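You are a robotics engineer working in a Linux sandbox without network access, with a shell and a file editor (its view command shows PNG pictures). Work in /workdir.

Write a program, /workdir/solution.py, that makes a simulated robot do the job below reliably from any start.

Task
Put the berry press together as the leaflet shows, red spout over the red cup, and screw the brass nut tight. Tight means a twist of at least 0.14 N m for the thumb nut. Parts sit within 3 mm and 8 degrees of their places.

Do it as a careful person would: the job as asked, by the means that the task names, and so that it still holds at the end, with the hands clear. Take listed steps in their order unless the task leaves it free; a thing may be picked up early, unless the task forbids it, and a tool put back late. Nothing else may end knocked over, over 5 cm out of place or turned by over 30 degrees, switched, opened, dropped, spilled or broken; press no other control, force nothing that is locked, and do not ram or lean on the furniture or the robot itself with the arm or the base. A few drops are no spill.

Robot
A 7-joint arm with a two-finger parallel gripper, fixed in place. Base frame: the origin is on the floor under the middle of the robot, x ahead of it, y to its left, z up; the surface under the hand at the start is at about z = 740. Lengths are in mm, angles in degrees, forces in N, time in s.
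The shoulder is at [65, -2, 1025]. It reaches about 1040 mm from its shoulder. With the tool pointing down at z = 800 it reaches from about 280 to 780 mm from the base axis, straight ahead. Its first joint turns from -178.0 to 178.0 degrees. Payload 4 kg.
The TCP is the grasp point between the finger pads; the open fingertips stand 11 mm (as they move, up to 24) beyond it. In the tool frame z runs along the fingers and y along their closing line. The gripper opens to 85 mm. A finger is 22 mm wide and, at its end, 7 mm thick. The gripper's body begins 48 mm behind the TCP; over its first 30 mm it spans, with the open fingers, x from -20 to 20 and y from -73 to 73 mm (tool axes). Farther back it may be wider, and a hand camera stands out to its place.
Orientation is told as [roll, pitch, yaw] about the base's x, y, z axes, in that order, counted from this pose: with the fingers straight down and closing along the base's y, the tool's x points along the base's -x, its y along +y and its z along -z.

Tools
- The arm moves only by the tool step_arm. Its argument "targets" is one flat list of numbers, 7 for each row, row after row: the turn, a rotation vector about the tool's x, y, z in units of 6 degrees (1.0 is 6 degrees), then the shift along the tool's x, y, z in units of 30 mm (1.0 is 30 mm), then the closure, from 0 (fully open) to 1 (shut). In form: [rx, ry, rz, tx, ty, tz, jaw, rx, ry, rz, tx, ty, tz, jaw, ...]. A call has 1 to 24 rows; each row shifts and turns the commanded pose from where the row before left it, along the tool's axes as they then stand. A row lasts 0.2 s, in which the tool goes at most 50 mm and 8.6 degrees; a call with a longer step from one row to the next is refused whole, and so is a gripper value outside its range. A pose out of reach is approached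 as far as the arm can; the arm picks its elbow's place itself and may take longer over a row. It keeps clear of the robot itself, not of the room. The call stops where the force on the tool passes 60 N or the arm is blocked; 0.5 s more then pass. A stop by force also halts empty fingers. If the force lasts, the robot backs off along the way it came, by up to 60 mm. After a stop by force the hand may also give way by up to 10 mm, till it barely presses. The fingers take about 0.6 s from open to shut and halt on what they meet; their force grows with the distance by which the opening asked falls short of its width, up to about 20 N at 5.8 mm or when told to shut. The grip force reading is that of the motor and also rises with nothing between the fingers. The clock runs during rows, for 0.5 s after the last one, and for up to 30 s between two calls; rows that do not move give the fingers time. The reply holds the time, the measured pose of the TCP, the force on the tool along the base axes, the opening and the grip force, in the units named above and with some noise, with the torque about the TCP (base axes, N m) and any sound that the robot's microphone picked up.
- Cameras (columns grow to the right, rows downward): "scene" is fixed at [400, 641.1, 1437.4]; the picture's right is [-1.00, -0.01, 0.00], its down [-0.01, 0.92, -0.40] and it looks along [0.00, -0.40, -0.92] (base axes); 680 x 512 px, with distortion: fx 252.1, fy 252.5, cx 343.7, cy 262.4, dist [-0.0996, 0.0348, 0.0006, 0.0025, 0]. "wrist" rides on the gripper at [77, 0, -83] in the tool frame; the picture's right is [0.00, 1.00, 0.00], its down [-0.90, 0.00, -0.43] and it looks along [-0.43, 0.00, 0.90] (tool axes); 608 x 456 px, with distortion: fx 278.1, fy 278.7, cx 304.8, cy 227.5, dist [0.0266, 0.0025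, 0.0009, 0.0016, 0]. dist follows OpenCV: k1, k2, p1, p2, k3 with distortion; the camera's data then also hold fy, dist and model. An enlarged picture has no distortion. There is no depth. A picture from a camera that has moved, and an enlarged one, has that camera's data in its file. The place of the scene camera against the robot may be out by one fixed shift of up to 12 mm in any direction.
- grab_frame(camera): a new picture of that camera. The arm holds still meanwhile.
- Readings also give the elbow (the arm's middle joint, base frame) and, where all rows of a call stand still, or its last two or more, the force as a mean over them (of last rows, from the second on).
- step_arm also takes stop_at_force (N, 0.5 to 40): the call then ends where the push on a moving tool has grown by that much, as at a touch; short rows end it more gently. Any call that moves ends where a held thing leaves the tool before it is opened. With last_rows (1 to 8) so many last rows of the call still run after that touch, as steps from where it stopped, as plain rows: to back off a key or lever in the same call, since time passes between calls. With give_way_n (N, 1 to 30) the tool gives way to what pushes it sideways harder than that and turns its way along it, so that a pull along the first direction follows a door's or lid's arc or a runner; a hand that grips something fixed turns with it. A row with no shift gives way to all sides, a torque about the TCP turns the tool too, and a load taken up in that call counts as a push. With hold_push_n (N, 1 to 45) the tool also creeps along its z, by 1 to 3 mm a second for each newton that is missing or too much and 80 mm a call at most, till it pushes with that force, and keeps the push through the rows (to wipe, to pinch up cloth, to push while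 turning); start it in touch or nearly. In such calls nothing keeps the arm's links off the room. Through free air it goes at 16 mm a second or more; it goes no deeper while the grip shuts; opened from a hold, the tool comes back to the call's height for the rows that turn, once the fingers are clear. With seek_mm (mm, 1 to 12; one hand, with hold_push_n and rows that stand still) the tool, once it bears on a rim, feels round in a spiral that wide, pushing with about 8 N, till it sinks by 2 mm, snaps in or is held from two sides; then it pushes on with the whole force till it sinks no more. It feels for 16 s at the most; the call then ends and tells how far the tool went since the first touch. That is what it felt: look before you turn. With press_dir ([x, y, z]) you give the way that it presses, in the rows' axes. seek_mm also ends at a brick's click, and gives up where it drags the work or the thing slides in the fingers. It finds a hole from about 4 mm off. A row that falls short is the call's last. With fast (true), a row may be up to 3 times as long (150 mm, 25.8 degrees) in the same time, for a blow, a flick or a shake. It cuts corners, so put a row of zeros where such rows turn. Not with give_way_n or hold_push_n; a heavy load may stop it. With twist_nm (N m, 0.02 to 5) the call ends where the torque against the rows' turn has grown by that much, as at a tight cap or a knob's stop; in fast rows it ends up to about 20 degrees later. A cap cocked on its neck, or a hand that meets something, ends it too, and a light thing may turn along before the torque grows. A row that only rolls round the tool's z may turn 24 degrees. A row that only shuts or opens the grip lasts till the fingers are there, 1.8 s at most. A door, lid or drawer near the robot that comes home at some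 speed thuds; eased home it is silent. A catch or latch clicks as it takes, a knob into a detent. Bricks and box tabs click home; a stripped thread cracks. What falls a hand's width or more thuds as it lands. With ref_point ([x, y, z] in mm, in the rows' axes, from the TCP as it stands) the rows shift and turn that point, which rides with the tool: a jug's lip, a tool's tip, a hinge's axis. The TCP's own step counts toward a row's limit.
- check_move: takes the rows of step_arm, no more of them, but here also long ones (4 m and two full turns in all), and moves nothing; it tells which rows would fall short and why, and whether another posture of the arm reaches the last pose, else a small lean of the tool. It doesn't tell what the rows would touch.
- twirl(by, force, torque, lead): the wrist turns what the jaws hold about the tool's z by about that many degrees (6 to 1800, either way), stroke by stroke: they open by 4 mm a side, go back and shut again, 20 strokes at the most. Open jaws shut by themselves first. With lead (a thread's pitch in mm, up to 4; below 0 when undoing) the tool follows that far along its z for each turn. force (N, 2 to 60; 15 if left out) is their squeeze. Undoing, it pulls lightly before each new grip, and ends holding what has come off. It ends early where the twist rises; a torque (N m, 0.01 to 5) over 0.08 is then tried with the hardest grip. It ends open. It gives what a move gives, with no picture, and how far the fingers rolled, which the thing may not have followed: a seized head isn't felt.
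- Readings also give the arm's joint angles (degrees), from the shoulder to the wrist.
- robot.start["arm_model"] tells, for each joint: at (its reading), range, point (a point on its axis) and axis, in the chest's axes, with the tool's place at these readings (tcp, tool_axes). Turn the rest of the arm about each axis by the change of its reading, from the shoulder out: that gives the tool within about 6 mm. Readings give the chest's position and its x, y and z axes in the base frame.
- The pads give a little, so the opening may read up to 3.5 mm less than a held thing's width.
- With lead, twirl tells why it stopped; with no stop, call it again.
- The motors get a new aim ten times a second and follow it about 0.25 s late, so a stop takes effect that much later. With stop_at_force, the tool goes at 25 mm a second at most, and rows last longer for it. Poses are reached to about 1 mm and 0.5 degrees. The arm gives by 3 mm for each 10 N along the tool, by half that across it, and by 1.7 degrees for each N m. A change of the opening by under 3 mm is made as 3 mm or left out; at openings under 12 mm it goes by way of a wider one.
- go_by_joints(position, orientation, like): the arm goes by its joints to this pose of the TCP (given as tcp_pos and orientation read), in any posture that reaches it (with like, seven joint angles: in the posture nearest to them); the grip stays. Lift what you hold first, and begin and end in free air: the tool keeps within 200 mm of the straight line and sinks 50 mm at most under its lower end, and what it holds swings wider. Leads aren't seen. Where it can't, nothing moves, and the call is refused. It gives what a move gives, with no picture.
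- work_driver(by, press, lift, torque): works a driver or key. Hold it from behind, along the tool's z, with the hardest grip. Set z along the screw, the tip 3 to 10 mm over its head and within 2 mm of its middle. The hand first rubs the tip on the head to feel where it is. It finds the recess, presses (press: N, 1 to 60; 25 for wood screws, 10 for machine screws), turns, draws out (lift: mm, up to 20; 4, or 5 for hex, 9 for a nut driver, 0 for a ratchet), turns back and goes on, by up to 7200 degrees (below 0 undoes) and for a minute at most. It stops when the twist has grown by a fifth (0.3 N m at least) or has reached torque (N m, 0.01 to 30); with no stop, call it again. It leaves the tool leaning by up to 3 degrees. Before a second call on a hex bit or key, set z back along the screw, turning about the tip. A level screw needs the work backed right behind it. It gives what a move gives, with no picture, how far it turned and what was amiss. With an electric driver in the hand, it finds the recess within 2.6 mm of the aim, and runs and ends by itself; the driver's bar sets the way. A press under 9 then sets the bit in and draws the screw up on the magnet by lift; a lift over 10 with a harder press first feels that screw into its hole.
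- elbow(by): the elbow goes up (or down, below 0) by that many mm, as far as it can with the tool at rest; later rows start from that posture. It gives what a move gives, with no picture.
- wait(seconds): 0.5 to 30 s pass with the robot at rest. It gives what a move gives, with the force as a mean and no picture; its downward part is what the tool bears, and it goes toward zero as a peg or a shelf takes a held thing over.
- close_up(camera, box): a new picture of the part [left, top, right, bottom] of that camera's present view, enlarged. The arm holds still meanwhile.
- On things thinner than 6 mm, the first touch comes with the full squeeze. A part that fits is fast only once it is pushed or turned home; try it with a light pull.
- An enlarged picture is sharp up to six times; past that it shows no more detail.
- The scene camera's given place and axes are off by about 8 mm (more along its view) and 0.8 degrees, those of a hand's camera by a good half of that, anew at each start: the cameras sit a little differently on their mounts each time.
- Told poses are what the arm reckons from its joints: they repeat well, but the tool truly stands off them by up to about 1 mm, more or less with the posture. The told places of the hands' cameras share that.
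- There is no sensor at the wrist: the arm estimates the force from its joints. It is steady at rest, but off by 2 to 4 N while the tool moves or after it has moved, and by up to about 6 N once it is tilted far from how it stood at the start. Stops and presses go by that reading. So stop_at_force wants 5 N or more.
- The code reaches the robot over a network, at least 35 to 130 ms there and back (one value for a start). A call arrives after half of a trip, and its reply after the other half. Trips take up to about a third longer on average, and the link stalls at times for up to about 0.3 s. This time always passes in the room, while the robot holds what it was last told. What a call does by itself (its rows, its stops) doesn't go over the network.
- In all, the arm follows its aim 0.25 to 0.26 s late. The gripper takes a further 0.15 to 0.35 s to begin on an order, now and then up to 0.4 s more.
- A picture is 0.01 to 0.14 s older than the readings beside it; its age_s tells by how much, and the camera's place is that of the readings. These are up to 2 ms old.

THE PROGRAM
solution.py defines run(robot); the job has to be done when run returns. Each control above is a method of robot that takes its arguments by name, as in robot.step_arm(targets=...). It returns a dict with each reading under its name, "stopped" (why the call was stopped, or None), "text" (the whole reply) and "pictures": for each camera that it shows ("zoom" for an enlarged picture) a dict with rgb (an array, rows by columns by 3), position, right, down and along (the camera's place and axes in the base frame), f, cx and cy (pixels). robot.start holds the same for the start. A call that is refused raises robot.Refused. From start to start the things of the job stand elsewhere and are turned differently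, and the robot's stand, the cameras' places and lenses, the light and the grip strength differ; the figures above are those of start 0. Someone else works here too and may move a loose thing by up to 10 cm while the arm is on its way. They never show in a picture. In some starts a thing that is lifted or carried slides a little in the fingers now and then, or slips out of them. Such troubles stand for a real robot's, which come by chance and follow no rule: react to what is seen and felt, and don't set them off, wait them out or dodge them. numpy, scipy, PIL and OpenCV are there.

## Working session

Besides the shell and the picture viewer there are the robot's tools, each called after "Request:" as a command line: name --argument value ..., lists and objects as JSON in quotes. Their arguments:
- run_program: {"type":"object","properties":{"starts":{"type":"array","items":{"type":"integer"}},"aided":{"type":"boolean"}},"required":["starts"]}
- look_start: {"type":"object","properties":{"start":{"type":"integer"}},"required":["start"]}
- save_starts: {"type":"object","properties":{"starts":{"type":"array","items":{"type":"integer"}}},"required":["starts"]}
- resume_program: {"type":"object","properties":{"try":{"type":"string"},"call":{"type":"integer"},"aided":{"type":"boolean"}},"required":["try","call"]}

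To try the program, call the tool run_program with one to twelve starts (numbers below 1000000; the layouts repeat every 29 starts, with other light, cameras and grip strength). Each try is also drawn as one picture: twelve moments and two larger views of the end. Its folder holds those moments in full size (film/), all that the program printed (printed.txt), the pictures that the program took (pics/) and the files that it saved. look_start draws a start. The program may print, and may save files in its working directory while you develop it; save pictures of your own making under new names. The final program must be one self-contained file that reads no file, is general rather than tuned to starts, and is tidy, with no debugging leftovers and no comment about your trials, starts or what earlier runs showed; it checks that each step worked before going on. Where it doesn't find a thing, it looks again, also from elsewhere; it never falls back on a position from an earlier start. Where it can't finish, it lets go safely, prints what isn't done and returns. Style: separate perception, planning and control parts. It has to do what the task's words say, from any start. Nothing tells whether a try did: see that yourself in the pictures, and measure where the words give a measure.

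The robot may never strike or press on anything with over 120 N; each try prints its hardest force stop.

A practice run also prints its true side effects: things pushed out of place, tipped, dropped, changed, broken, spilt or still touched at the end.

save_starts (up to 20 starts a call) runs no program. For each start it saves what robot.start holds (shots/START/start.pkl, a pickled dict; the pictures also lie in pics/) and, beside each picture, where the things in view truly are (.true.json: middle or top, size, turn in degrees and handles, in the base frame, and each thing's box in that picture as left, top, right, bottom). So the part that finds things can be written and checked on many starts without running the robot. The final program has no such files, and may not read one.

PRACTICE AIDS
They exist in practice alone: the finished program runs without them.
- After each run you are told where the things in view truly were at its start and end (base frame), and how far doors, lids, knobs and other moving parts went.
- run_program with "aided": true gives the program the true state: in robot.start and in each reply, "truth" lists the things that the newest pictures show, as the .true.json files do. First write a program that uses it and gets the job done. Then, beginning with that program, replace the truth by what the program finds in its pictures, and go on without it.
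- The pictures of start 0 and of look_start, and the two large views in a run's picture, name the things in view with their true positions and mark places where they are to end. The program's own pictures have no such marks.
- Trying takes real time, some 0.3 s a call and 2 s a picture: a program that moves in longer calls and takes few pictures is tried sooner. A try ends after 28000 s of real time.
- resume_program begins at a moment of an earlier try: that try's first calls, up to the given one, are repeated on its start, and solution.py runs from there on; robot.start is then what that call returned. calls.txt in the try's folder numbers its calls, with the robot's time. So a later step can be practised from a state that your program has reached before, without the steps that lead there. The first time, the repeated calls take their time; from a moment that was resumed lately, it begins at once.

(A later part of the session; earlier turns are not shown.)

Request:
run_program --starts '[1,7,10,12,13,14]' --aided true

```text
start 1: the program ran to its end; ended at 1260 s after 499 calls; force stops 0; side effects: bp sieve on the floor; picture: runs/024_start1/film.png
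truly, at the start (base frame, mm): berry press foot middle [477.0, 535.0, 854.0], turned -44.0 degrees; pulp cup middle [232.0, 539.0, 769.0], turned -141.0 degrees; juice cup middle [380.0, 417.0, 769.0], turned 91.0 degrees; press bowl middle [278.0, 785.0, 773.0], turned 53.0 degrees; cone sieve middle [167.0, 621.0, 774.0], turned 80.0 degrees; auger middle [480.0, 163.0, 794.0], turned 48.0 degrees; hopper middle [655.0, 371.0, 755.0], turned -143.0 degrees; berry press crank middle [313.0, 484.0, 762.0], turned 61.0 degrees; thumb nut middle [584.0, 300.0, 749.0], turned 130.0 degrees; drying board middle [520.0, 220.0, 763.0], turned -19.0 degrees
truly, at the end (base frame, mm): berry press foot middle [477.0, 535.0, 854.0], turned -44.0 degrees; pulp cup middle [414.0, 599.0, 785.0], turned 120.0 degrees; juice cup middle [542.0, 474.0, 785.0], turned -7.0 degrees; press bowl middle [477.0, 536.0, 857.0], turned -43.0 degrees; cone sieve middle [-124.0, 197.0, 80.0], turned -122.0 degrees; auger middle [480.0, 163.0, 794.0], turned 48.0 degrees; hopper middle [655.0, 371.0, 755.0], turned -143.0 degrees; berry press crank middle [313.0, 484.0, 762.0], turned 61.0 degrees; thumb nut middle [584.0, 300.0, 749.0], turned 130.0 degrees; drying board middle [520.0, 220.0, 763.0], turned -19.0 degrees; egg box lid middle [700.0, -35.0, 814.0], turned to -0.0 degrees (shut 0.0, open 150.0); egg box middle [700.0, -36.0, 773.0], turned 145.0 degrees
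truly, parts that move: egg box lid turns from 0 (shut) to 150 (open) degrees: -0 at the start, -0 to -0 on the way, -0 at the end
gave up the sieve is nowhere to be seen
Not done: the sieve is nowhere to be seen. Still to fit: sieve, auger, hopper, crank, nut; the nut is not known to be tight.
['sabotage', 'it is no longer where it was', 'it is no longer where it was', 'it is no longer where it was', 'it is no longer where it was', 'sabotage', 'the arm stopped short: out of reach', 'the arm stopped short: out of reach', 'the arm stopped short: out of reach', 'the arm stopped short: out of reach', 'the arm stopped short: out of reach', 'sabotage', 'sabotage'] 380

start 7: the program ran to its end; ended at 1645 s after 657 calls; force stops 0; side effects: fb orange tipped; fb orange was pushed out of place; picture: runs/024_start7/film.png
truly, at the start (base frame, mm): berry press foot middle [435.0, 513.0, 854.0], turned -45.0 degrees; pulp cup middle [163.0, 643.0, 769.0], turned -15.0 degrees; juice cup middle [359.0, 376.0, 769.0], turned 134.0 degrees; press bowl middle [260.0, 745.0, 773.0], turned 154.0 degrees; cone sieve middle [111.0, 503.0, 774.0], turned 102.0 degrees; auger middle [450.0, 168.0, 794.0], turned 146.0 degrees; hopper middle [586.0, 326.0, 755.0], turned -147.0 degrees; berry press crank middle [262.0, 475.0, 762.0], turned 173.0 degrees; thumb nut middle [609.0, 206.0, 749.0], turned -83.0 degrees; drying board middle [499.0, 210.0, 763.0], turned -40.0 degrees
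truly, at the end (base frame, mm): berry press foot middle [435.0, 513.0, 854.0], turned -45.0 degrees; pulp cup middle [372.0, 575.0, 785.0], turned 81.0 degrees; juice cup middle [499.0, 450.0, 785.0], turned -17.0 degrees; press bowl middle [434.0, 514.0, 857.0], turned -46.0 degrees; cone sieve middle [435.0, 512.0, 874.0], turned 34.0 degrees; auger middle [468.0, 103.0, 772.0], turned -159.0 degrees; hopper middle [586.0, 326.0, 755.0], turned -147.0 degrees; berry press crank middle [262.0, 475.0, 762.0], turned 173.0 degrees; thumb nut middle [609.0, 206.0, 749.0], turned -83.0 degrees; egg box lid middle [665.0, -70.0, 814.0], turned to -0.0 degrees (shut 0.0, open 150.0); egg box middle [665.0, -71.0, 773.0], turned 145.0 degrees; drying board middle [499.0, 210.0, 763.0], turned -40.0 degrees
truly, parts that move: egg box lid turns from 0 (shut) to 150 (open) degrees: -0 at the start, -0 to -0 on the way, -0 at the end
gave up the auger could not be fitted: it is no longer where it was
Not done: the auger could not be fitted: it is no longer where it was. Still to fit: auger, hopper, crank, nut; the nut is not known to be tight.
['sabotage', 'sabotage', 'sabotage', 'it is no longer where it was', 'sabotage', 'sabotage', 'it is no longer where it was', 'it is no longer where it was', 'it is no longer where it was', 'it is no longer where it was', 'it is no longer where it was', 'it is no longer where it was', 'it is no longer where it was', 'it is no longer where it was', 'it is no longer where it was'] 394

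start 10: the program ran to its end; ended at 3361 s after 1260 calls; force stops 1, the hardest at 60 N; side effects: fb green tipped; bp pulp on the floor; bp hopper on the floor; fb green on the floor; fb green was pushed out of place; picture: runs/024_start10/film.png
truly, at the start (base frame, mm): berry press foot middle [405.0, 451.0, 854.0], turned -38.0 degrees; pulp cup middle [144.0, 379.0, 769.0], turned -36.0 degrees; juice cup middle [207.0, 443.0, 769.0], turned -39.0 degrees; press bowl middle [159.0, 633.0, 773.0], turned 5.0 degrees; cone sieve middle [63.0, 471.0, 774.0], turned 175.0 degrees; auger middle [317.0, 173.0, 794.0], turned 72.0 degrees; hopper middle [566.0, 284.0, 755.0], turned -18.0 degrees; berry press crank middle [323.0, 335.0, 762.0], turned -19.0 degrees; thumb nut middle [378.0, 231.0, 749.0], turned -147.0 degrees; leaflet middle [522.0, 600.0, 873.0], turned -45.0 degrees; drying board middle [444.0, 157.0, 763.0], turned -45.0 degrees
truly, at the end (base frame, mm): berry press foot middle [405.0, 451.0, 854.0], turned -38.0 degrees; juice cup middle [476.0, 395.0, 785.0], turned -19.0 degrees; press bowl middle [404.0, 452.0, 857.0], turned -38.0 degrees; cone sieve middle [406.0, 451.0, 874.0], turned 6.0 degrees; auger middle [405.0, 451.0, 898.0], turned -15.0 degrees; berry press crank middle [447.0, 440.0, 957.0], turned -15.0 degrees; thumb nut middle [405.0, 451.0, 971.0], turned 38.0 degrees; leaflet middle [522.0, 600.0, 873.0], turned -45.0 degrees
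truly, parts that move: egg box lid turns from 0 (shut) to 150 (open) degrees: -0 at the start, -0 to -0 on the way, -0 at the end
gave up the pulp cup could not be fitted: it is no longer where it was
gave up the hopper is nowhere to be seen
The press is put together and its nut is tight.
['sabotage', "it isn't in the jaws as it should be", 'it is no longer where it was', "it isn't in the jaws as it should be", "it isn't in the jaws as it should be", 'the arm stopped short: stopped in row 4:', "it isn't in the jaws as it should be", 'it is no longer where it was', 'the arm stopped short: stopped in row 3:', 'the arm stopped short: stopped in row 4:', 'sabotage', 'sabotage', 'sabotage', 'sabotage', 'sabotage', 'the arm stopped short: out of reach', 'the arm stopped short: out of reach', 'the arm stopped short: out of reach', 'the arm stopped short: out of reach', 'the arm stopped short: out of reach', 'the arm stopped short: out of reach', 'the arm stopped short: out of reach', 'the arm stopped short: out of reach', 'the arm stopped short: out of reach', 'the arm stopped short: out of reach', "the rod isn't where it was"] 1072

start 12: the program ran to its end; ended at 1541 s after 639 calls; force stops 0; side effects: fb orange ring was pushed out of place; fb green hood was pushed out of place; picture: runs/024_start12/film.png
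truly, at the start (base frame, mm): berry press foot middle [327.0, 601.0, 854.0], turned -50.0 degrees; pulp cup middle [173.0, 561.0, 769.0], turned 68.0 degrees; juice cup middle [321.0, 377.0, 769.0], turned -11.0 degrees; press bowl middle [186.0, 822.0, 773.0], turned -125.0 degrees; cone sieve middle [91.0, 633.0, 774.0], turned 25.0 degrees; auger middle [392.0, 215.0, 794.0], turned 129.0 degrees; hopper middle [506.0, 379.0, 755.0], turned -11.0 degrees; berry press crank middle [251.0, 439.0, 762.0], turned 65.0 degrees; thumb nut middle [222.0, 502.0, 749.0], turned -125.0 degrees; green hood middle [-14.0, 820.0, 765.0], turned -45.0 degrees
truly, at the end (base frame, mm): berry press foot middle [327.0, 601.0, 854.0], turned -50.0 degrees; juice cup middle [385.0, 531.0, 785.0], turned 86.0 degrees; press bowl middle [326.0, 601.0, 857.0], turned -50.0 degrees; cone sieve middle [-91.0, 908.0, 774.0], turned 66.0 degrees; auger middle [392.0, 215.0, 794.0], turned 129.0 degrees; hopper middle [506.0, 379.0, 755.0], turned -11.0 degrees; berry press crank middle [251.0, 439.0, 762.0], turned 65.0 degrees; thumb nut middle [222.0, 502.0, 749.0], turned -125.0 degrees; orange feeding bottle middle [74.0, 902.0, 799.0], turned -45.0 degrees; green hood middle [-11.0, 923.0, 765.0], turned -76.0 degrees; green feeding bottle middle [11.0, 979.0, 799.0], turned -45.0 degrees; teat middle [-171.0, 919.0, 761.0], turned -40.0 degrees; orange screw ring middle [-141.0, 957.0, 750.0], turned -46.0 degrees; bottle stand middle [-131.0, 1064.0, 757.0], turned -45.0 degrees
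truly, parts that move: egg box lid turns from 0 (shut) to 150 (open) degrees: -0 at the start, -0 to -0 on the way, -0 at the end
gave up the pulp cup could not be fitted: there is no safe way to take hold of it
gave up the sieve could not be fitted: the jaws didn't close on it as planned
Not done: the sieve could not be fitted: the jaws didn't close on it as planned. Still to fit: pulp cup, sieve, auger, hopper, crank, nut; the nut is not known to be tight.
['sabotage', 'there is no safe way to take hold of it', 'there is no safe way to take hold of it', 'there is no safe way to take hold of it', 'there is no safe way to take hold of it', 'there is no safe way to take hold of it', 'there is no safe way to take hold of it', 'there is no safe way to take hold of it', 'there is no safe way to take hold of it', 'there is no safe way to take hold of it', 'it is no longer where it was', 'sabotage', 'sabotage', 'sabotage', 'the arm stopped short: out of reach', "the jaws didn't close on it as planned", "the jaws didn't close on it as planned", "the jaws didn't close on it as planned", "the jaws didn't close on it as planned", "the jaws didn't close on it as planned", "the jaws didn't close on it as planned", "the jaws didn't close on it as planned", "the jaws didn't close on it as planned", "the jaws didn't close on it as planned"] 390

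start 13: the program ran to its end; ended at 1102 s after 437 calls; force stops 0; side effects: none; picture: runs/024_start13/film.png
truly, at the start (base frame, mm): berry press foot middle [307.0, 565.0, 854.0], turned -47.0 degrees; pulp cup middle [178.0, 523.0, 769.0], turned 60.0 degrees; juice cup middle [166.0, 404.0, 769.0], turned 121.0 degrees; press bowl middle [109.0, 801.0, 773.0], turned -138.0 degrees; cone sieve middle [87.0, 590.0, 774.0], turned 139.0 degrees; auger middle [336.0, 246.0, 794.0], turned 121.0 degrees; hopper middle [499.0, 386.0, 755.0], turned -24.0 degrees; berry press crank middle [-18.0, 551.0, 762.0], turned -58.0 degrees; thumb nut middle [554.0, 294.0, 749.0], turned 132.0 degrees; drying board middle [394.0, 291.0, 763.0], turned -20.0 degrees; leaflet middle [499.0, 686.0, 873.0], turned -48.0 degrees
truly, at the end (base frame, mm): berry press foot middle [307.0, 565.0, 854.0], turned -47.0 degrees; pulp cup middle [246.0, 631.0, 785.0], turned -120.0 degrees; juice cup middle [-197.0, 306.0, 26.0], turned 92.0 degrees; press bowl middle [307.0, 565.0, 857.0], turned -47.0 degrees; cone sieve middle [87.0, 590.0, 774.0], turned 139.0 degrees; auger middle [336.0, 246.0, 794.0], turned 121.0 degrees; hopper middle [499.0, 386.0, 755.0], turned -24.0 degrees; berry press crank middle [-18.0, 551.0, 762.0], turned -58.0 degrees; thumb nut middle [554.0, 294.0, 749.0], turned 132.0 degrees; green hood middle [-49.0, 785.0, 765.0], turned -45.0 degrees; orange feeding bottle middle [33.0, 873.0, 799.0], turned -43.0 degrees; orange screw ring middle [-116.0, 845.0, 750.0], turned -45.0 degrees
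truly, parts that move: egg box lid turns from 0 (shut) to 150 (open) degrees: -0 at the start, -0 to -0 on the way, -0 at the end
gave up the juice cup could not be fitted: there is no safe way to take hold of it
gave up the sieve could not be fitted: there is no safe way to take hold of it
Not done: the sieve could not be fitted: there is no safe way to take hold of it. Still to fit: juice cup, sieve, auger, hopper, crank, nut; the nut is not known to be tight.
['sabotage', 'sabotage', 'the arm stopped short: out of reach', 'there is no safe way to take hold of it', 'there is no safe way to take hold of it', 'there is no safe way to take hold of it', 'there is no safe way to take hold of it', 'there is no safe way to take hold of it', 'there is no safe way to take hold of it', 'there is no safe way to take hold of it', 'there is no safe way to take hold of it', 'there is no safe way to take hold of it', 'sabotage', 'it is no longer where it was', 'there is no safe way to take hold of it', 'there is no safe way to take hold of it', 'there is no safe way to take hold of it', 'there is no safe way to take hold of it', 'there is no safe way to take hold of it', 'there is no safe way to take hold of it', 'there is no safe way to take hold of it', 'there is no safe way to take hold of it', 'there is no safe way to take hold of it', 'there is no safe way to take hold of it'] 396

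start 14: the program ran to its end; ended at 1662 s after 525 calls; force stops 0; side effects: bp sieve on the floor; picture: runs/024_start14/film.png
truly, at the start (base frame, mm): berry press foot middle [363.0, 503.0, 854.0], turned -49.0 degrees; pulp cup middle [159.0, 516.0, 769.0], turned -35.0 degrees; juice cup middle [304.0, 321.0, 769.0], turned -148.0 degrees; press bowl middle [188.0, 703.0, 773.0], turned -130.0 degrees; cone sieve middle [33.0, 544.0, 774.0], turned -115.0 degrees; auger middle [332.0, 208.0, 794.0], turned 170.0 degrees; hopper middle [541.0, 316.0, 755.0], turned 57.0 degrees; berry press crank middle [232.0, 428.0, 762.0], turned -84.0 degrees; thumb nut middle [442.0, 271.0, 749.0], turned -100.0 degrees; green hood middle [21.0, 714.0, 765.0], turned -45.0 degrees; orange feeding bottle middle [110.0, 795.0, 799.0], turned -45.0 degrees; orange screw ring middle [-46.0, 774.0, 750.0], turned -45.0 degrees
truly, at the end (base frame, mm): berry press foot middle [392.0, 518.0, 854.0], turned -33.0 degrees; pulp cup middle [316.0, 567.0, 785.0], turned -72.0 degrees; juice cup middle [218.0, 293.0, 766.0], turned -78.0 degrees; press bowl middle [391.0, 519.0, 857.0], turned -32.0 degrees; auger middle [332.0, 208.0, 794.0], turned 170.0 degrees; hopper middle [541.0, 316.0, 755.0], turned 57.0 degrees; berry press crank middle [232.0, 428.0, 762.0], turned -84.0 degrees; thumb nut middle [442.0, 271.0, 749.0], turned -100.0 degrees; drying board middle [419.0, 202.0, 763.0], turned -63.0 degrees
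truly, parts that move: egg box lid turns from 0 (shut) to 150 (open) degrees: -0 at the start, -0 to -0 on the way, -0 at the end
gave up the juice cup could not be fitted: it is no longer where it was
gave up the sieve is nowhere to be seen
Not done: the sieve is nowhere to be seen. Still to fit: juice cup, sieve, auger, hopper, crank, nut; the nut is not known to be tight.
['sabotage', 'sabotage', 'it is no longer where it was', 'it is no longer where it was', 'it is no longer where it was', 'it is no longer where it was', 'it is no longer where it was', 'it is no longer where it was', 'it is no longer where it was', 'it is no longer where it was', 'it is no longer where it was', 'sabotage', 'sabotage'] 668
```

```bash
cd /workdir; cat > dev/l.sh <<'E'
#!/bin/bash
# l.sh run from to : compact log between robot times
awk -F'[][]' -v a=${2:-0} -v b=${3:-99999} '$2>=a && $2<=b' /workdir/runs/$1/log.txt | sed -E 's/ moved\([^)]*\)\([^)]*\)//; s/; the commanded pose is now the measured one//; s/([0-9]{3})\.[0-9]/\1/g; s/ dyaw.*//' | cut -c1-${W:-170}
E
chmod +x dev/l.sh; dev/l.sh 024_start1 150 620 | grep -v shut
```

```text
[160] o6 inspect pulp cup s0.13 c0.01 at(205 563 756) tilt 77.0 err(64.6 -8.8 -2.8) ttilt 87
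[191] detect pulp cup 3 ['0.96(184 557)', '0.49(415 786)', '0.41(258 780)']
[209] o7 inspect pulp cup s0.97 c0.96 at(184 557 764) tilt 88.1 err(0.0 0.9 -0.6) ttilt 87
[209] PLAN pulp cup c0.5 93/55>-44/35 d0 S0 play10 seat(412 599 756)
[222] o8 pick_up pulp cup s0.91 c0.81 at(184 561 765) tilt 88.1 err(1.4 2.7 0.6) ttilt 87
[224] MISHAP it is no longer where it was
[227]    go_by_joints (83 38 -56 92 78 100 36) -> (80 18 -25 88 32 82 17) (99.4 62.5) 3.1 
[230]    go_by_joints (80 18 -25 88 32 82 17) -> (77 8 -5 97 2 55 -5) (38.0 60.6) 2.3 
[242] o9 inspect pulp cup s0.97 c0.96 at(184 557 764) tilt 88.3 err(-0.1 0.9 -0.5) ttilt 87
[242] PLAN pulp cup c0.5 93/55>-44/35 d0 S0 play10 seat(412 599 756)
[255] o10 pick_up pulp cup s0.95 c0.76 at(185 555 765) tilt 88.3 err(1.3 0.2 0.7) ttilt 87
[257] o11 pick_up pulp cup s0.90 c0.59 at(188 547 765) tilt 88.3 err(3.5 -3.7 0.7) ttilt 87
[258] MISHAP it is no longer where it was
[262]    go_by_joints (84 39 -55 89 78 102 36) -> (81 19 -26 87 32 83 16) (98.1 61.0) 3.1 
[265]    go_by_joints (81 19 -26 87 32 83 16) -> (80 8 -2 97 2 55 -5) (35.7 60.4) 2.3 
[277] o12 inspect pulp cup s0.98 c0.96 at(183 557 764) tilt 88.3 err(-0.3 1.0 -0.4) ttilt 87
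[277] PLAN pulp cup c0.5 93/55>-44/35 d0 S0 play10 seat(412 599 756)
[290] o13 pick_up pulp cup s0.94 c0.80 at(183 562 765) tilt 88.3 err(0.9 2.8 0.7) ttilt 87
[291] MISHAP it is no longer where it was
[295]    go_by_joints (84 38 -56 92 78 100 36) -> (81 18 -25 88 32 82 17) (99.7 62.5) 3.1 
[298]    go_by_joints (81 18 -25 88 32 82 17) -> (80 8 -2 97 2 55 -5) (38.3 60.7) 2.3 
[310] o14 inspect pulp cup s1.00 c0.96 at(183 557 764) tilt 88.2 err(-0.1 1.0 -0.9) ttilt 87
[310] PLAN pulp cup c0.5 93/55>-44/35 d0 S0 play10 seat(412 599 756)
[323] o15 pick_up pulp cup s0.94 c0.81 at(184 561 765) tilt 88.2 err(1.2 2.6 0.7) ttilt 87
[324] MISHAP it is no longer where it was
[328]    go_by_joints (83 38 -56 92 78 100 36) -> (80 18 -26 88 32 82 17) (100 62.1) 3.1 
[331]    go_by_joints (80 18 -26 88 32 82 17) -> (80 8 -1 97 2 55 -6) (38.6 61.2) 2.3 
[342] o16 inspect pulp cup s0.95 c0.96 at(183 557 763) tilt 88.2 err(-0.3 1.1 -1.3) ttilt 87
[342] PLAN pulp cup c0.5 93/55>-44/35 d0 S0 play10 seat(412 599 756)
[355] o17 pick_up pulp cup s0.91 c0.79 at(185 556 765) tilt 88.2 err(0.8 0.6 0.6) ttilt 87
[357] o18 pick_up pulp cup s0.89 c0.63 at(186 555 765) tilt 88.2 err(1.9 0.1 0.6) ttilt 87
[364] o19 watch pulp cup s1.01 c0.39 at(188 557 812) tilt 86.1 err(2.9 1.3 -0.3) ttilt 87
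[366]    go_by_joints (82 53 -47 99 89 91 19) -> (81 44 -14 84 53 68 -20) (122 80.3) 3.1 
[374] o20 watch pulp cup s0.89 c0.55 at(414 593 798) tilt 6.5 err(0.9 -1.0 -1.4) ttilt 0
[377] o21 watch pulp cup s0.84 c0.46 at(410 599 766) tilt 2.0 err(0.5 -1.6 -1.8) ttilt 6
[379]   follow True {'stop_at_force': 8.0} off(-0.5 0.1 2.0) 0.5deg at (405 597 812) F (0.0 -0.2 4.0) w 55.1 (76 51 11 85 40 22 -92)  []
[379] o22 watch pulp cup s0.88 c0.45 at(411 599 757) tilt 0.9 err(0.7 -1.5 -2.4) ttilt 7
[380]   follow True {'stop_at_force': 8.0} off(-0.8 0.1 2.6) 0.7deg at (405 597 812) F (-0.9 -0.9 6.1) w 55.1 (76 51 12 86 40 22 -92)  []
[400] o23 inspect pulp cup s0.84 c0.68 at(411 603 757) tilt 6.1 err(0.6 1.0 -0.5) ttilt 6
[417] o24 inspect foot s0.81 c0.88 at(477 536 740) tilt 0.0 err(0.3 1.7 0.1) ttilt 0
[417] PLAN pulp cup c0.5 -61/18>-44/20 d0 S0 play10 seat(412 599 756)
[434] o25 pick_up pulp cup s0.74 c0.56 at(411 603 757) tilt 6.1 err(0.4 0.7 -0.5) ttilt 6
[436] o26 pick_up pulp cup s0.81 c0.41 at(410 603 757) tilt 6.1 err(0.2 0.4 -0.5) ttilt 6
[442] o27 watch pulp cup s0.87 c0.35 at(410 603 807) tilt 5.8 err(-0.5 1.0 -1.1) ttilt 6
[447] o28 watch pulp cup s0.79 c0.36 at(413 599 796) tilt 0.2 err(-0.5 1.3 -1.8) ttilt 1
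[451] o29 watch pulp cup s0.81 c0.35 at(416 599 768) tilt 2.8 err(2.0 0.9 1.8) ttilt 1
[454]   follow True {'stop_at_force': 8.0} off(0.9 -0.7 2.3) 0.3deg at (410 598 812) F (0.0 -2.6 5.0) w 54.0 (65 57 -0 60 17 53 -59)  []
[454] o30 watch pulp cup s0.81 c0.34 at(410 598 758) tilt 5.0 err(0.9 0.4 1.0) ttilt 3
[456]   follow True {'stop_at_force': 8.0} off(-0.4 0.2 2.1) 0.4deg at (408 599 812) F (0.0 0.2 3.9) w 54.0 (69 56 3 64 20 49 -63)  []
[474] o31 inspect pulp cup s0.83 c0.74 at(412 599 755) tilt 1.6 err(0.5 0.9 -0.4) ttilt 0
[474] FITTED pulp cup
[492] o32 inspect juice cup s0.88 c1.00 at(382 419 736) tilt 1.0 err(0.4 2.7 -3.1) ttilt 0
[492] PLAN juice cup c0.2 8/21>31/20 d0 S0 play10 seat(541 474 756)
[503] o33 pick_up juice cup s0.72 c0.99 at(383 417 740) tilt 1.0 err(1.3 0.6 0.8) ttilt 0
[505] o34 pick_up juice cup s0.67 c0.99 at(383 417 740) tilt 1.0 err(1.3 0.8 0.8) ttilt 0
[511] o35 watch juice cup s0.95 c0.99 at(383 415 787) tilt 1.0 err(0.0 0.2 -3.9) ttilt 0
[514] SABOTAGE juice cup tilt tilt 63 (385 390 847)
[515] MISHAP sabotage
[521]   follow False  off(7.9 -20.8 -20.6) 0.2deg at (368 469 903) F (3.9 -3.9 1.6) w 69.2 (76 74 29 23 8 118 9)  ['out of reach, approached as far as the arm can: row 4 
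[521] MISHAP the arm stopped short: out of reach
[523]   follow False  off(-0.6 -1.5 -153) 0.2deg at (368 467 916) F (4.4 -2.4 0.1) w 69.2 (78 73 40 23 -0 118 13)  ['out of reach, approached as far as the arm can: row 1
[523] MISHAP the arm stopped short: out of reach
[523]   follow False  off(-0.5 -1.3 -141) 0.8deg at (367 466 929) F (4.4 -1.7 2.3) w 69.2 (79 72 40 25 0 117 13)  ['out of reach, approached as far as the arm can: row 1 
[523] MISHAP the arm stopped short: out of reach
[524]   follow False  off(-0.1 0.3 -128) 0.7deg at (367 466 942) F (3.9 -2.6 1.9) w 69.2 (80 71 47 26 -4 118 16)  ['out of reach, approached as far as the arm can: row 1 
[524] MISHAP the arm stopped short: out of reach
[525]   follow False  off(-0.3 0.8 -116) 0.7deg at (367 467 954) F (5.3 -4.0 0.9) w 69.2 (80 70 47 25 -4 118 16)  ['out of reach, approached as far as the arm can: row 1 
[525] MISHAP the arm stopped short: out of reach
[528]    go_by_joints (104 41 53 74 8 103 15) -> (39 20 -1 82 -4 100 38) (95.3 51.7) 3.7 
[544] o36 inspect juice cup s0.12 c0.01 at(386 419 756) tilt 46.2 err(18.4 81.9 10.6) ttilt 87
[579] detect juice cup 3 ['0.91(359 352)', '0.47(360 327)', '0.44(356 321)']
[592] o37 inspect juice cup s0.83 c0.97 at(358 351 762) tilt 86.3 err(-0.5 1.1 -1.7) ttilt 87
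[592] PLAN juice cup c4.4 30/30>-133/60 d0 S0 play10 seat(541 474 756)
[604] o38 pick_up juice cup s0.96 c1.00 at(358 350 764) tilt 86.3 err(0.3 0.4 0.6) ttilt 87
[606] o39 pick_up juice cup s0.95 c1.00 at(358 350 764) tilt 86.3 err(0.2 0.8 0.6) ttilt 87
[612] o40 watch juice cup s0.96 c1.00 at(358 350 812) tilt 86.1 err(0.5 0.7 -1.3) ttilt 87
```

```bash
cd /workdir; cat > dev/l2.sh <<'E'
#!/bin/bash
/workdir/dev/l.sh "$@" | grep -v "shut\|go_by_joints (\|follow True" | sed -E 's/ s([01]\.[0-9]+) c[01]\.[0-9]+/ \1/; s/\.[0-9]\b//g' | cut -c1-${W:-130}
E
chmod +x dev/l2.sh; dev/l2.sh 024_start1 612 1100 | grep -v "watch\|pick_up"; echo; dev/l2.sh 024_start7 900 1300 | grep -v "watch" | tail -32
```

```text
[652] o44 inspect juice cup 0.89 at(542 474 756) tilt 0 err(-0 1 0) ttilt 0
[652] FITTED juice cup
[667] o45 inspect bowl 0.76 at(278 787 740) tilt 0 err(0 1 0) ttilt 0
[667] PLAN bowl c2 52/50>-25/50 d0 S0 play9 seat(477 536 824)
[694] SABOTAGE bowl tilt tilt 56 (304 780 852)
[695] MISHAP sabotage
[717] o49 inspect bowl 0.14 at(271 777 760) tilt 23 err(-71 61 17) ttilt 0
[771] detect bowl 3 ['0.88(356 721)', '0.65(355 720)', '0.41(382 729)']
[795] o50 inspect bowl 0.80 at(357 720 741) tilt 0 err(0 1 1) ttilt 0
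[795] PLAN bowl c2 22/50>-25/50 d0 S0 play9 seat(477 536 824)
[829] o54 sight rod 0.98 at(477 536 740) tilt 0 err(0 1 0) ttilt 0
[863] o60 inspect bowl 0.85 at(478 535 824) tilt 0 err(1 -0 0) ttilt 0
[863] FITTED bowl
[872] o61 inspect sieve 0.90 at(167 622 740) tilt 0 err(0 0 0) ttilt 0
[872] PLAN sieve c8 -2/40>-34/40 d8 S0 play9 seat(477 536 840)
[897] SABOTAGE sieve tilt tilt 94 (134 623 873)
[898] MISHAP sabotage
[923] o65 inspect sieve 0.06 at(133 626 794) tilt 99 err(291 430 708) ttilt 62
[953] detect sieve 3 ['0.20(114 471)', '0.18(37 366)', '0.16(78 377)']
[966] o66 inspect sieve 0.44 at(125 477 769) tilt 73 err(226 258 699) ttilt 62
[993] o67 inspect sieve 0.34 at(38 352 788) tilt 95 err(147 185 705) ttilt 62
[1056] detect drying board 8 ['0.81(521 221)', '0.46(433 133)', '0.42(536 190)']
[1056] detect sieve 8 ['0.41(531 485)', '0.40(580 451)', '0.38(489 481)']
[1056] detect auger 8 ['0.74(480 164)', '0.42(-82 392)', '0.40(503 147)']
[1056] detect hopper 8 ['0.79(655 373)', '0.48(655 373)', '0.24(676 -11)']
[1056] detect crank 8 ['0.83(292 449)', '0.42(301 444)', '0.37(314 503)']
[1056] detect nut 8 ['0.83(585 301)', '0.62(585 301)', '0.58(595 313)']
[1094] o68 inspect sieve 0.48 at(566 482 757) tilt 68 err(659 286 689) ttilt 62

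[918] o63 inspect bowl 0.78 at(436 512 825) tilt 0 err(0 -1 1) ttilt 0
[918] FITTED bowl
[935] o64 inspect sieve 0.85 at(111 502 740) tilt 0 err(0 -0 0) ttilt 0
[935] PLAN sieve c8 40/40>-5/40 d8 S0 play9 seat(435 512 841)
[946] o65 pick_up sieve 0.93 at(111 503 741) tilt 0 err(0 0 1) ttilt 0
[947] o66 pick_up sieve 0.90 at(111 503 741) tilt 0 err(0 0 1) ttilt 0
[956] SABOTAGE sieve tilt tilt 59 (84 492 855)
[957] MISHAP sabotage
[976] o68 inspect sieve 0.87 at(96 504 740) tilt 0 err(1 0 0) ttilt 0
[976] PLAN sieve c8 37/40>-5/40 d8 S0 play9 seat(435 512 841)
[998] o69 pick_up sieve 0.89 at(96 504 741) tilt 0 err(1 0 1) ttilt 0
[1000] o70 pick_up sieve 0.92 at(96 504 741) tilt 0 err(0 0 1) ttilt 0
[1018] o72 sight rod 0.97 at(434 512 741) tilt 0 err(-0 -0 0) ttilt 0
[1050] o76 inspect sieve 0.82 at(435 512 840) tilt 0 err(0 -0 0) ttilt 0
[1050] FITTED sieve
[1069] o77 inspect auger 0.72 at(449 168 736) tilt 0 err(0 0 -3) ttilt 0
[1089] o78 inspect auger 0.76 at(450 167 738) tilt 0 err(-0 -0 -1) ttilt 0
[1089] PLAN auger c2 52/25>6/25 d0 S0 play12 seat(435 512 845)
[1102] o79 pick_up auger 0.89 at(450 168 741) tilt 0 err(0 0 1) ttilt 0
[1104] o80 pick_up auger 0.94 at(450 168 741) tilt 0 err(0 0 1) ttilt 0
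[1113] SABOTAGE auger tilt tilt 51 (418 195 857)
[1114] MISHAP sabotage
[1152] o82 inspect auger 0.29 at(424 182 751) tilt 49 err(-14 50 15) ttilt 67
[1202] detect auger 3 ['0.81(450 150)', '0.51(453 153)', '0.26(626 417)']
[1228] o83 inspect auger 0.74 at(450 150 749) tilt 67 err(-0 0 -1) ttilt 67
[1228] PLAN auger c2 -25/57>6/25 d0 S0 play12 seat(435 512 845)
[1241] o84 pick_up auger 0.69 at(450 145 752) tilt 67 err(1 -3 1) ttilt 67
[1243] MISHAP it is no longer where it was
[1270] o85 inspect auger 0.73 at(450 150 749) tilt 67 err(0 0 -1) ttilt 67
[1270] PLAN auger c2 -25/57>6/25 d0 S0 play12 seat(435 512 845)
[1284] o86 pick_up auger 0.69 at(450 145 752) tilt 67 err(1 -3 1) ttilt 67
[1286] MISHAP it is no longer where it was
```

```bash
cd /workdir; dev/l2.sh 024_start10 120 640 | head -75
```

```text
[129] o3 pick_up pulp cup 0.89 at(145 380 741) tilt 0 err(1 1 1) ttilt 0
[131] o4 pick_up pulp cup 0.88 at(144 380 741) tilt 0 err(1 1 1) ttilt 0
[137] o5 watch pulp cup 0.88 at(147 382 787) tilt 3 err(1 0 -2) ttilt 0
[141] SABOTAGE pulp cup tilt tilt 66 (120 376 850)
[142] MISHAP sabotage
[168] o6 inspect pulp cup 0.02 at(121 368 758) tilt 69 err(125 -563 739) ttilt 180
[202] detect pulp cup 3 ['0.30(159 598)', '0.29(136 604)', '0.28(328 320)']
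[213] o7 inspect pulp cup 0.32 at(153 614 815) tilt 173 err(129 -322 757) ttilt 180
[239] o8 inspect pulp cup 0.37 at(156 607 799) tilt 170 err(131 -326 742) ttilt 180
[304] detect drying board 8 ['0.66(445 157)', '0.26(449 -31)', '0.25(-54 424)']
[304] detect pulp cup 8 ['0.63(11 839)', '0.61(75 760)', '0.51(77 735)']
[304] detect juice cup 8 ['0.73(210 444)', '0.56(208 442)', '0.40(237 425)']
[304] detect bowl 8 ['0.76(162 633)', '0.56(161 633)', '0.29(145 645)']
[304] detect sieve 8 ['0.82(62 473)', '0.50(26 505)', '0.44(110 460)']
[304] detect auger 8 ['0.69(318 172)', '0.32(322 143)', '0.30(301 194)']
[304] detect hopper 8 ['0.79(566 284)', '0.51(567 284)', '0.19(572 -110)']
[304] detect crank 8 ['0.82(284 349)', '0.42(796 128)', '0.31(573 234)']
[304] detect nut 8 ['0.77(379 231)', '0.59(379 231)', '0.48(371 230)']
[344] o9 inspect pulp cup 0.78 at(8 852 768) tilt 14 err(-12 -93 768) ttilt 180
[344] PLAN pulp cup c0 -5/34>-40/20 d0 S0 play10 seat(335 507 756)
[365] o10 pick_up pulp cup 0.85 at(6 851 768) tilt 14 err(-12 -93 768) ttilt 180
[367] o11 pick_up pulp cup 0.82 at(6 848 768) tilt 14 err(-12 -95 768) ttilt 180
[374] o12 watch pulp cup 0.94 at(21 834 828) tilt 10 err(-5 -101 827) ttilt 180
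[384] o13 watch pulp cup 0.99 at(333 504 798) tilt 2 err(311 -432 797) ttilt 180
[387]   follow False {'stop_at_force': 8} off(-1 0 31) 0.2deg at (333 510 843) F (-0 -2 2) w 52 (110 50 57 119 51 -20 -115) stoppe
[388]   follow False {'stop_at_force': 8} off(-1 -0 31) 0.2deg at (332 509 843) F (-1 -1 1) w 52 (110 50 56 119 50 -20 -114) stopp
[388] o14 watch pulp cup 0.97 at(334 506 798) tilt 0 err(311 -431 798) ttilt 180
[390]   follow False {'stop_at_force': 8} off(-1 -0 41) 0.2deg at (332 509 843) F (-2 -1 0) w 52 (110 50 57 120 50 -20 -114) stopp
[391]   follow False {'stop_at_force': 8} off(-1 -0 42) 0.2deg at (332 509 843) F (-2 -1 1) w 52 (110 50 56 120 49 -20 -113) stopp
[391] o15 watch pulp cup 0.96 at(333 506 798) tilt 0 err(311 -431 798) ttilt 180
[392]   follow False {'stop_at_force': 8} off(-1 -0 32) 0.3deg at (332 509 843) F (-1 -1 0) w 52 (109 50 56 120 49 -20 -113) stopp
[393]   follow False {'stop_at_force': 8} off(-1 -1 31) 0.3deg at (332 508 843) F (-1 -2 0) w 52 (109 50 56 120 48 -20 -112) stopp
[393] o16 watch pulp cup 0.97 at(333 506 798) tilt 0 err(311 -432 798) ttilt 180
[395]   follow False {'stop_at_force': 8} off(-1 -0 42) 0.3deg at (332 509 843) F (-1 -2 -1) w 52 (109 50 56 120 48 -20 -112) stop
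[396]   follow False {'stop_at_force': 8} off(-1 -1 42) 0.3deg at (332 508 843) F (-2 -3 -1) w 52 (109 50 55 120 48 -20 -111) stop
[396] o17 watch pulp cup 0.96 at(334 506 798) tilt 0 err(311 -432 798) ttilt 180
[397]   follow False {'stop_at_force': 8} off(-1 0 31) 0.3deg at (332 510 843) F (-0 -1 -1) w 52 (108 49 54 119 48 -18 -111) stopp
[398]   follow False {'stop_at_force': 8} off(-1 -0 32) 0.1deg at (332 509 843) F (-0 -3 -0) w 52 (108 49 54 119 48 -19 -110) stop
[398] o18 watch pulp cup 0.98 at(333 506 798) tilt 0 err(311 -431 798) ttilt 180
[400]   follow False {'stop_at_force': 8} off(-1 0 42) 0.2deg at (332 508 843) F (0 -2 0) w 52 (108 49 54 120 47 -19 -110) stopped
[401]   follow False {'stop_at_force': 8} off(-1 0 42) 0.2deg at (332 509 843) F (0 -2 0) w 52 (108 49 54 119 47 -19 -109) stopped
[401] o19 watch pulp cup 0.97 at(333 506 798) tilt 0 err(311 -431 798) ttilt 180
[402]   follow False {'stop_at_force': 8} off(-1 -1 32) 0.1deg at (332 508 843) F (-0 -2 0) w 52 (108 49 54 120 46 -19 -109) stopp
[403]   follow False {'stop_at_force': 8} off(-1 -1 32) 0.2deg at (332 508 843) F (-1 -1 0) w 52 (108 49 54 120 46 -19 -108) stopp
[403] o20 watch pulp cup 0.98 at(333 505 798) tilt 0 err(311 -432 798) ttilt 180
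[405]   follow False {'stop_at_force': 8} off(-1 -2 42) 0.2deg at (332 509 843) F (-0 -1 0) w 52 (108 49 53 120 45 -18 -108) stopp
[406]   follow False {'stop_at_force': 8} off(-1 -2 42) 0.2deg at (332 508 843) F (-0 -0 0) w 52 (108 48 53 120 45 -18 -107) stopp
[406] o21 watch pulp cup 0.98 at(333 505 798) tilt 0 err(311 -432 798) ttilt 180
[407]   follow False {'stop_at_force': 8} off(-1 -1 32) 0.6deg at (332 508 843) F (-0 0 0) w 52 (107 48 53 120 45 -18 -107) stoppe
[408]   follow False {'stop_at_force': 8} off(-1 -1 32) 0.6deg at (332 509 843) F (-0 -0 -0) w 52 (107 48 53 119 44 -18 -107) stop
[408] o22 watch pulp cup 0.93 at(333 504 801) tilt 1 err(311 -432 800) ttilt 180
[410]   follow False {'stop_at_force': 8} off(-2 -1 46) 0.8deg at (332 509 843) F (-0 -1 1) w 52 (107 48 52 120 44 -18 -106) stopp
[411]   follow False {'stop_at_force': 8} off(-2 -1 46) 0.7deg at (332 509 843) F (-0 -2 0) w 52 (107 48 52 120 43 -18 -106) stopp
[411] o23 watch pulp cup 0.49 at(321 503 820) tilt 23 err(305 -432 807) ttilt 180
[416]   follow False {'stop_at_force': 8} off(-2 2 61) 27.5deg at (332 510 842) F (0 -2 0) w 52 (89 40 22 119 -35 -17 -20) stopped
[418]   follow False {'stop_at_force': 8} off(-2 2 62) 26.3deg at (332 510 843) F (-0 -2 -0) w 52 (90 40 23 120 -36 -19 -20) stopp
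[418] o24 watch pulp cup 0.00 at(332 510 842) tilt 51 err(310 -427 813) ttilt 180
[418] MISHAP it isn't in the jaws as it should be
[423]   REFUSED go_by_joints it found no way there; nothing moved (70 27 -5 115 -83 -25 37) (80 30 0 94 5 74 12)
[434]   follow False {'stop_at_force': 8} off(2 -2 49) 0.4deg at (150 363 811) F (-0 -0 1) w 52 (93 41 20 101 -8 58 24) stopped in
[435]   follow False {'stop_at_force': 8} off(2 -2 48) 0.5deg at (150 364 811) F (-0 -0 0) w 52 (93 41 20 101 -8 59 24) stopped in
[454] o25 inspect pulp cup 0.48 at(154 355 764) tilt 83 err(130 -554 739) ttilt 180
[477] o26 inspect pulp cup 0.45 at(151 415 762) tilt 87 err(131 -551 734) ttilt 180
[524] detect pulp cup 3 ['0.67(157 311)', '0.55(153 416)', '0.44(150 395)']
[541] o27 inspect pulp cup 0.64 at(157 317 774) tilt 97 err(133 -592 742) ttilt 180
[565] o28 inspect pulp cup 0.62 at(157 318 772) tilt 97 err(133 -591 739) ttilt 180
[603] o29 inspect foot 0.79 at(406 450 740) tilt 0 err(1 -0 0) ttilt 0
[603] PLAN pulp cup c2 19/38>-71/60 d0 S0 play10 seat(335 506 756)
[614] o30 pick_up pulp cup 0.54 at(155 318 775) tilt 97 err(133 -590 742) ttilt 180
[616] o31 pick_up pulp cup 0.42 at(152 321 775) tilt 97 err(129 -587 742) ttilt 180
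[618] MISHAP it is no longer where it was
[633] o32 inspect pulp cup 0.65 at(157 316 775) tilt 98 err(133 -592 742) ttilt 180
```

```bash
cd /workdir; W=260 dev/l.sh 024_start10 372 388; grep -h -c REFUSED runs/024_*/log.txt; W=230 dev/l.sh 024_start10 | grep "follow False" | grep -v "{'stop" | cut -c1-230 | sed -n '1p;4p;5p;8p'; dev/l2.sh 024_start10 1000 | grep -v "follow\|watch\|pick_up\|detect\|out of reach" | cut -c1-100 | tail -42
```

```text
[374] o12 watch pulp cup s0.94 c0.96 at(21.6 834 828) tilt 10.2 err(-5.3 -101 827) ttilt 180
[376]    go_by_joints (80 61 -41 36 32 56 -1) -> (74 22 1 108 58 24 -100) (455 77.7) 5.9 
[384]   follow True  off(1.0 0.5 2.4) 0.4deg at (332 508 843) F (-0.4 -1.5 4.8) w 52.8 (110 51 58 118 61 -19 -124)  []
[384] o13 watch pulp cup s0.99 c0.98 at(333 504 798) tilt 2.3 err(311 -432 797) ttilt 180
[386]   follow True  off(-1.3 -1.3 1.3) 0.3deg at (332 508 842) F (-3.3 -5.1 10.0) w 52.8 (110 51 57 119 52 -20 -116)  []
[387]   follow False {'stop_at_force': 8.0} off(-1.2 0.2 31.8) 0.2deg at (333 510 843) F (-0.8 -2.2 2.7) w 52.8 (110 50 57 119 51 -20 -115) stopped in row 2: the force on the tool changed by as much as was asked; the commanded pose now lies on the ro []
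[388]   follow False {'stop_at_force': 8.0} off(-1.5 -0.3 31.7) 0.2deg at (332 509 843) F (-1.2 -1.3 1.3) w 52.8 (110 50 56 119 50 -20 -114) stopped in row 2: the force on the tool changed by as much as was asked; the commanded pose now lies on the ro []
[388] o14 watch pulp cup s0.97 c0.99 at(334 506 798) tilt 0.1 err(311 -431 798) ttilt 180
0
2
2
1
5
0
[1160]   follow False  off(0.3 -0.2 43.1) 0.2deg at (335 505 890) F (-1.0 0.3 -0.2) w 53.2 (44 43 -4 80 -31 60 81) stopped in row 4: the force on the tool passed its limit at 60 N (the readings are from after the stop); the c []
[3094]   follow False  off(1.2 0.2 -127) 0.4deg at (441 250 942) F (-0.3 -0.5 -0.5) w 43.6 (24 59 -11 46 -2 118 53)  ['out of reach, approached as far as the arm can: row 1 (row 1: joint 6 at its end (1 is at the shoulder); short 
[3095]   follow False  off(0.1 -0.1 -122) 0.4deg at (441 250 947) F (-0.9 0.1 -0.5) w 43.6 (24 58 -11 46 -2 118 54)  ['out of reach, approached as far as the arm can: row 1 (row 1: joint 6 at its end (1 is at the shoulder); short 
[3097]   follow False  off(0.9 -0.3 -110) 0.0deg at (442 250 960) F (-0.9 0.4 -0.9) w 43.6 (24 57 -11 46 -3 118 53)  ['out of reach, approached as far as the arm can: row 1 (row 1: joint 6 at its end (1 is at the shoulder); short 
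[2698] o168 inspect hopper 0.30 at(595 -112 795) tilt 83 err(332 -886 782) ttilt 0
[2738] o169 inspect hopper 0.37 at(97 778 781) tilt 90 err(-188 -14 766) ttilt 0
[2738] GAVE UP the hopper is nowhere to be seen
[2762] o170 inspect crank 0.71 at(284 348 738) tilt 0 err(0 -0 -0) ttilt 0
[2820] o171 inspect crank 0.75 at(284 348 738) tilt 0 err(0 -0 -0) ttilt 0
[2844] o172 locate_square auger's square 0.86 at(406 450 844) tilt 0 err(1 -0 0) ttilt 0
[2844] o173 locate_square auger's square 0.44 at(407 454 843) tilt 0 err(2 3 -0) ttilt 0
[2844] o174 locate_square auger's square 0.44 at(408 454 843) tilt 0 err(3 3 -0) ttilt 0
[2844] o175 locate_square auger's square 0.86 at(406 450 844) tilt 0 err(1 -0 0) ttilt 0
[2844] o176 locate_square auger's square 0.86 at(406 450 844) tilt 0 err(1 -0 0) ttilt 0
[2844] o177 locate_square auger's square 0.86 at(406 450 844) tilt 0 err(1 -0 0) ttilt 0
[2844] PLAN crank c7 -77/0>-68/0 d0 S0 play10 seat(405 451 937)
[2873] SABOTAGE crank tilt tilt 90 (327 306 819)
[2875] MISHAP sabotage
[2906] o181 inspect crank 0.40 at(326 301 747) tilt 78 err(4 -4 33) ttilt 90
[2980] o182 inspect crank 0.78 at(318 285 751) tilt 88 err(0 -0 -1) ttilt 90
[2994] o183 locate_square auger's square 0.77 at(406 451 843) tilt 0 err(1 0 -0) ttilt 0
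[2994] o184 locate_square auger's square 0.40 at(408 454 842) tilt 0 err(3 3 -1) ttilt 0
[2994] o185 locate_square auger's square 0.38 at(407 454 841) tilt 0 err(2 3 -2) ttilt 0
[2994] o186 locate_square auger's square 0.77 at(406 451 843) tilt 0 err(1 0 -0) ttilt 0
[2994] o187 locate_square auger's square 0.80 at(406 451 843) tilt 0 err(1 0 -0) ttilt 0
[2994] o188 locate_square auger's square 0.86 at(406 450 844) tilt 0 err(1 -0 0) ttilt 0
[2994] PLAN crank c0 91/39>31/50 d0 S0 play10 seat(405 451 937)
[3025] o192 sight auger's square 0.85 at(406 451 844) tilt 0 err(1 0 0) ttilt 0
[3050] o196 inspect crank 0.87 at(406 451 936) tilt 3 err(0 -0 -0) ttilt 4
[3050] FITTED crank
[3063] o197 inspect nut 0.82 at(379 230 740) tilt 0 err(1 -0 0) ttilt 0
[3063] PLAN nut c0 55/8>-1/8 d0 S0 play10 seat(405 451 961)
[3085] SABOTAGE nut tilt tilt 47 (374 229 838)
[3086] MISHAP sabotage
[3116] o201 inspect nut 0.23 at(374 228 747) tilt 66 err(12 13 -4) ttilt 90
[3180] o202 inspect nut 0.77 at(363 205 753) tilt 90 err(0 -1 -1) ttilt 90
[3180] PLAN nut c0 -63/21>-134/75 d0 S0 play10 seat(405 451 961)
[3218] o206 sight rod 0.76 at(406 446 739) tilt 0 err(1 -4 -0) ttilt 0
[3218] MISHAP the rod isn't where it was
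[3250] o207 inspect nut 0.83 at(66 487 755) tilt 90 err(2 -0 0) ttilt 90
[3277] o208 inspect foot 0.70 at(405 451 740) tilt 0 err(0 0 0) ttilt 0
[3295] o209 inspect foot 0.72 at(406 451 740) tilt 0 err(1 0 -0) ttilt 0
[3295] PLAN nut c0 -19/21>-134/75 d0 S0 play10 seat(406 451 962)
[3329] o213 sight rod 0.91 at(406 442 740) tilt 0 err(1 -8 -0) ttilt 0
[3361] o217 inspect nut 0.79 at(405 451 960) tilt 0 err(0 0 -1) ttilt 0
[3361] FITTED nut
```

```bash
cd /workdir; f() { dev/l2.sh "$@" | grep -v "follow\|detect" | cut -c1-100; }; f 024_start12 130 250; f 024_start12 880 1130 | grep -v watch; echo; f 024_start13 | grep -A4 "SABOTAGE juice\|SABOTAGE sieve"; echo; f 024_start14 | grep -A12 "SABOTAGE juice"
```

```text
[130] o2 inspect pulp cup 0.90 at(173 560 740) tilt 0 err(-0 -0 0) ttilt 0
[130] PLAN pulp cup c1 -3/20>-63/20 d0 S0 play10 seat(268 669 756)
[138] o3 pick_up pulp cup 0.88 at(173 559 740) tilt 0 err(-0 -1 0) ttilt 0
[140] o4 pick_up pulp cup 0.86 at(173 560 740) tilt 0 err(-0 -0 0) ttilt 0
[147] o5 watch pulp cup 0.85 at(173 560 789) tilt 1 err(0 -1 0) ttilt 0
[151] SABOTAGE pulp cup tilt tilt 84 (149 575 860)
[152] MISHAP sabotage
[175] o6 inspect pulp cup 0.18 at(160 538 758) tilt 68 err(5 -72 2) ttilt 88
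[225] o7 inspect pulp cup 0.91 at(156 607 763) tilt 87 err(0 -0 -0) ttilt 88
[225] PLAN pulp cup None
[225] MISHAP there is no safe way to take hold of it
[241] o8 inspect pulp cup 0.93 at(156 607 764) tilt 87 err(0 -0 -0) ttilt 88
[241] PLAN pulp cup None
[241] MISHAP there is no safe way to take hold of it
[892] o52 inspect bowl 0.75 at(326 599 825) tilt 1 err(-0 -1 1) ttilt 0
[892] FITTED bowl
[906] o53 inspect sieve 0.87 at(91 632 740) tilt 0 err(0 -1 0) ttilt 0
[906] PLAN sieve c9 30/40>16/40 d8 S0 play9 seat(326 600 840)
[917] o54 pick_up sieve 0.86 at(90 632 740) tilt 0 err(-0 -1 0) ttilt 0
[919] o55 pick_up sieve 0.90 at(90 632 740) tilt 0 err(-0 -0 0) ttilt 0
[934] SABOTAGE sieve tilt tilt 78 (126 633 863)
[936] MISHAP sabotage
[959] o57 inspect sieve 0.04 at(94 640 744) tilt 13 err(86 -104 3) ttilt 180
[989]   REFUSED go_by_joints it found no way there; nothing moved (82 21 -8 79 5 98 1) (82 23 -70 10
[995] MISHAP the arm stopped short: out of reach
[1018] o58 inspect sieve 0.98 at(0 742 810) tilt 179 err(0 -2 2) ttilt 180
[1018] PLAN sieve c20 42/61>-47/41 d0 S21 play12 seat(419 408 782)
[1027] o59 pick_up sieve 0.99 at(1 742 810) tilt 179 err(1 -1 2) ttilt 180
[1029] o60 pick_up sieve 0.95 at(1 743 810) tilt 179 err(1 -1 2) ttilt 180
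[1037] MISHAP the jaws didn't close on it as planned
[1049] o61 inspect sieve 0.57 at(-9 754 818) tilt 177 err(3 -8 10) ttilt 180
[1089] o62 inspect sieve 0.91 at(-13 759 808) tilt 179 err(0 -1 0) ttilt 180
[1089] PLAN sieve c20 10/46>52/52 d0 S21 play12 seat(362 440 782)
[1102] o63 pick_up sieve 1.00 at(-13 759 808) tilt 179 err(0 -1 0) ttilt 180
[1104] o64 pick_up sieve 1.02 at(-13 759 808) tilt 179 err(0 -1 0) ttilt 180
[1111] MISHAP the jaws didn't close on it as planned
[1122] o65 inspect sieve 0.81 at(-19 777 811) tilt 175 err(2 -4 3) ttilt 180
[1122] PLAN sieve c20 -24/48>52/52 d0 S21 play12 seat(362 440 782)

[388] SABOTAGE juice cup tilt tilt 1 (167 406 787)
[391] MISHAP sabotage
[417] o27 inspect juice cup 0.10 at(147 394 733) tilt 1 err(345 89 736) ttilt 87
[465] o28 inspect juice cup 0.49 at(43 622 726) tilt 44 err(255 303 720) ttilt 87
[483]   REFUSED go_by_joints it found no way there; nothing moved (82 54 -57 27 46 108 75) (82 16 -7

[405] SABOTAGE juice cup tilt tilt 1 (305 322 790)
[408] MISHAP sabotage
[434] o21 inspect juice cup 0.07 at(297 314 742) tilt 9 err(74 19 5) ttilt 88
[499] o22 inspect juice cup 0.69 at(245 303 764) tilt 87 err(-0 0 0) ttilt 88
[499] PLAN juice cup c1 150/36>67/60 d0 S0 play10 seat(421 434 760)
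[522] o23 pick_up juice cup 0.61 at(240 306 768) tilt 87 err(-4 2 4) ttilt 88
[524] MISHAP it is no longer where it was
[540] o24 inspect juice cup 0.68 at(245 302 764) tilt 87 err(0 0 -0) ttilt 88
[540] PLAN juice cup c1 150/36>67/60 d0 S0 play10 seat(421 434 760)
[563] o25 pick_up juice cup 0.62 at(240 306 768) tilt 87 err(-4 2 4) ttilt 88
[565] MISHAP it is no longer where it was
[581] o26 inspect juice cup 0.62 at(245 302 764) tilt 86 err(0 -0 -0) ttilt 88
[612] o27 inspect juice cup 0.59 at(245 301 769) tilt 87 err(0 -1 5) ttilt 88
```

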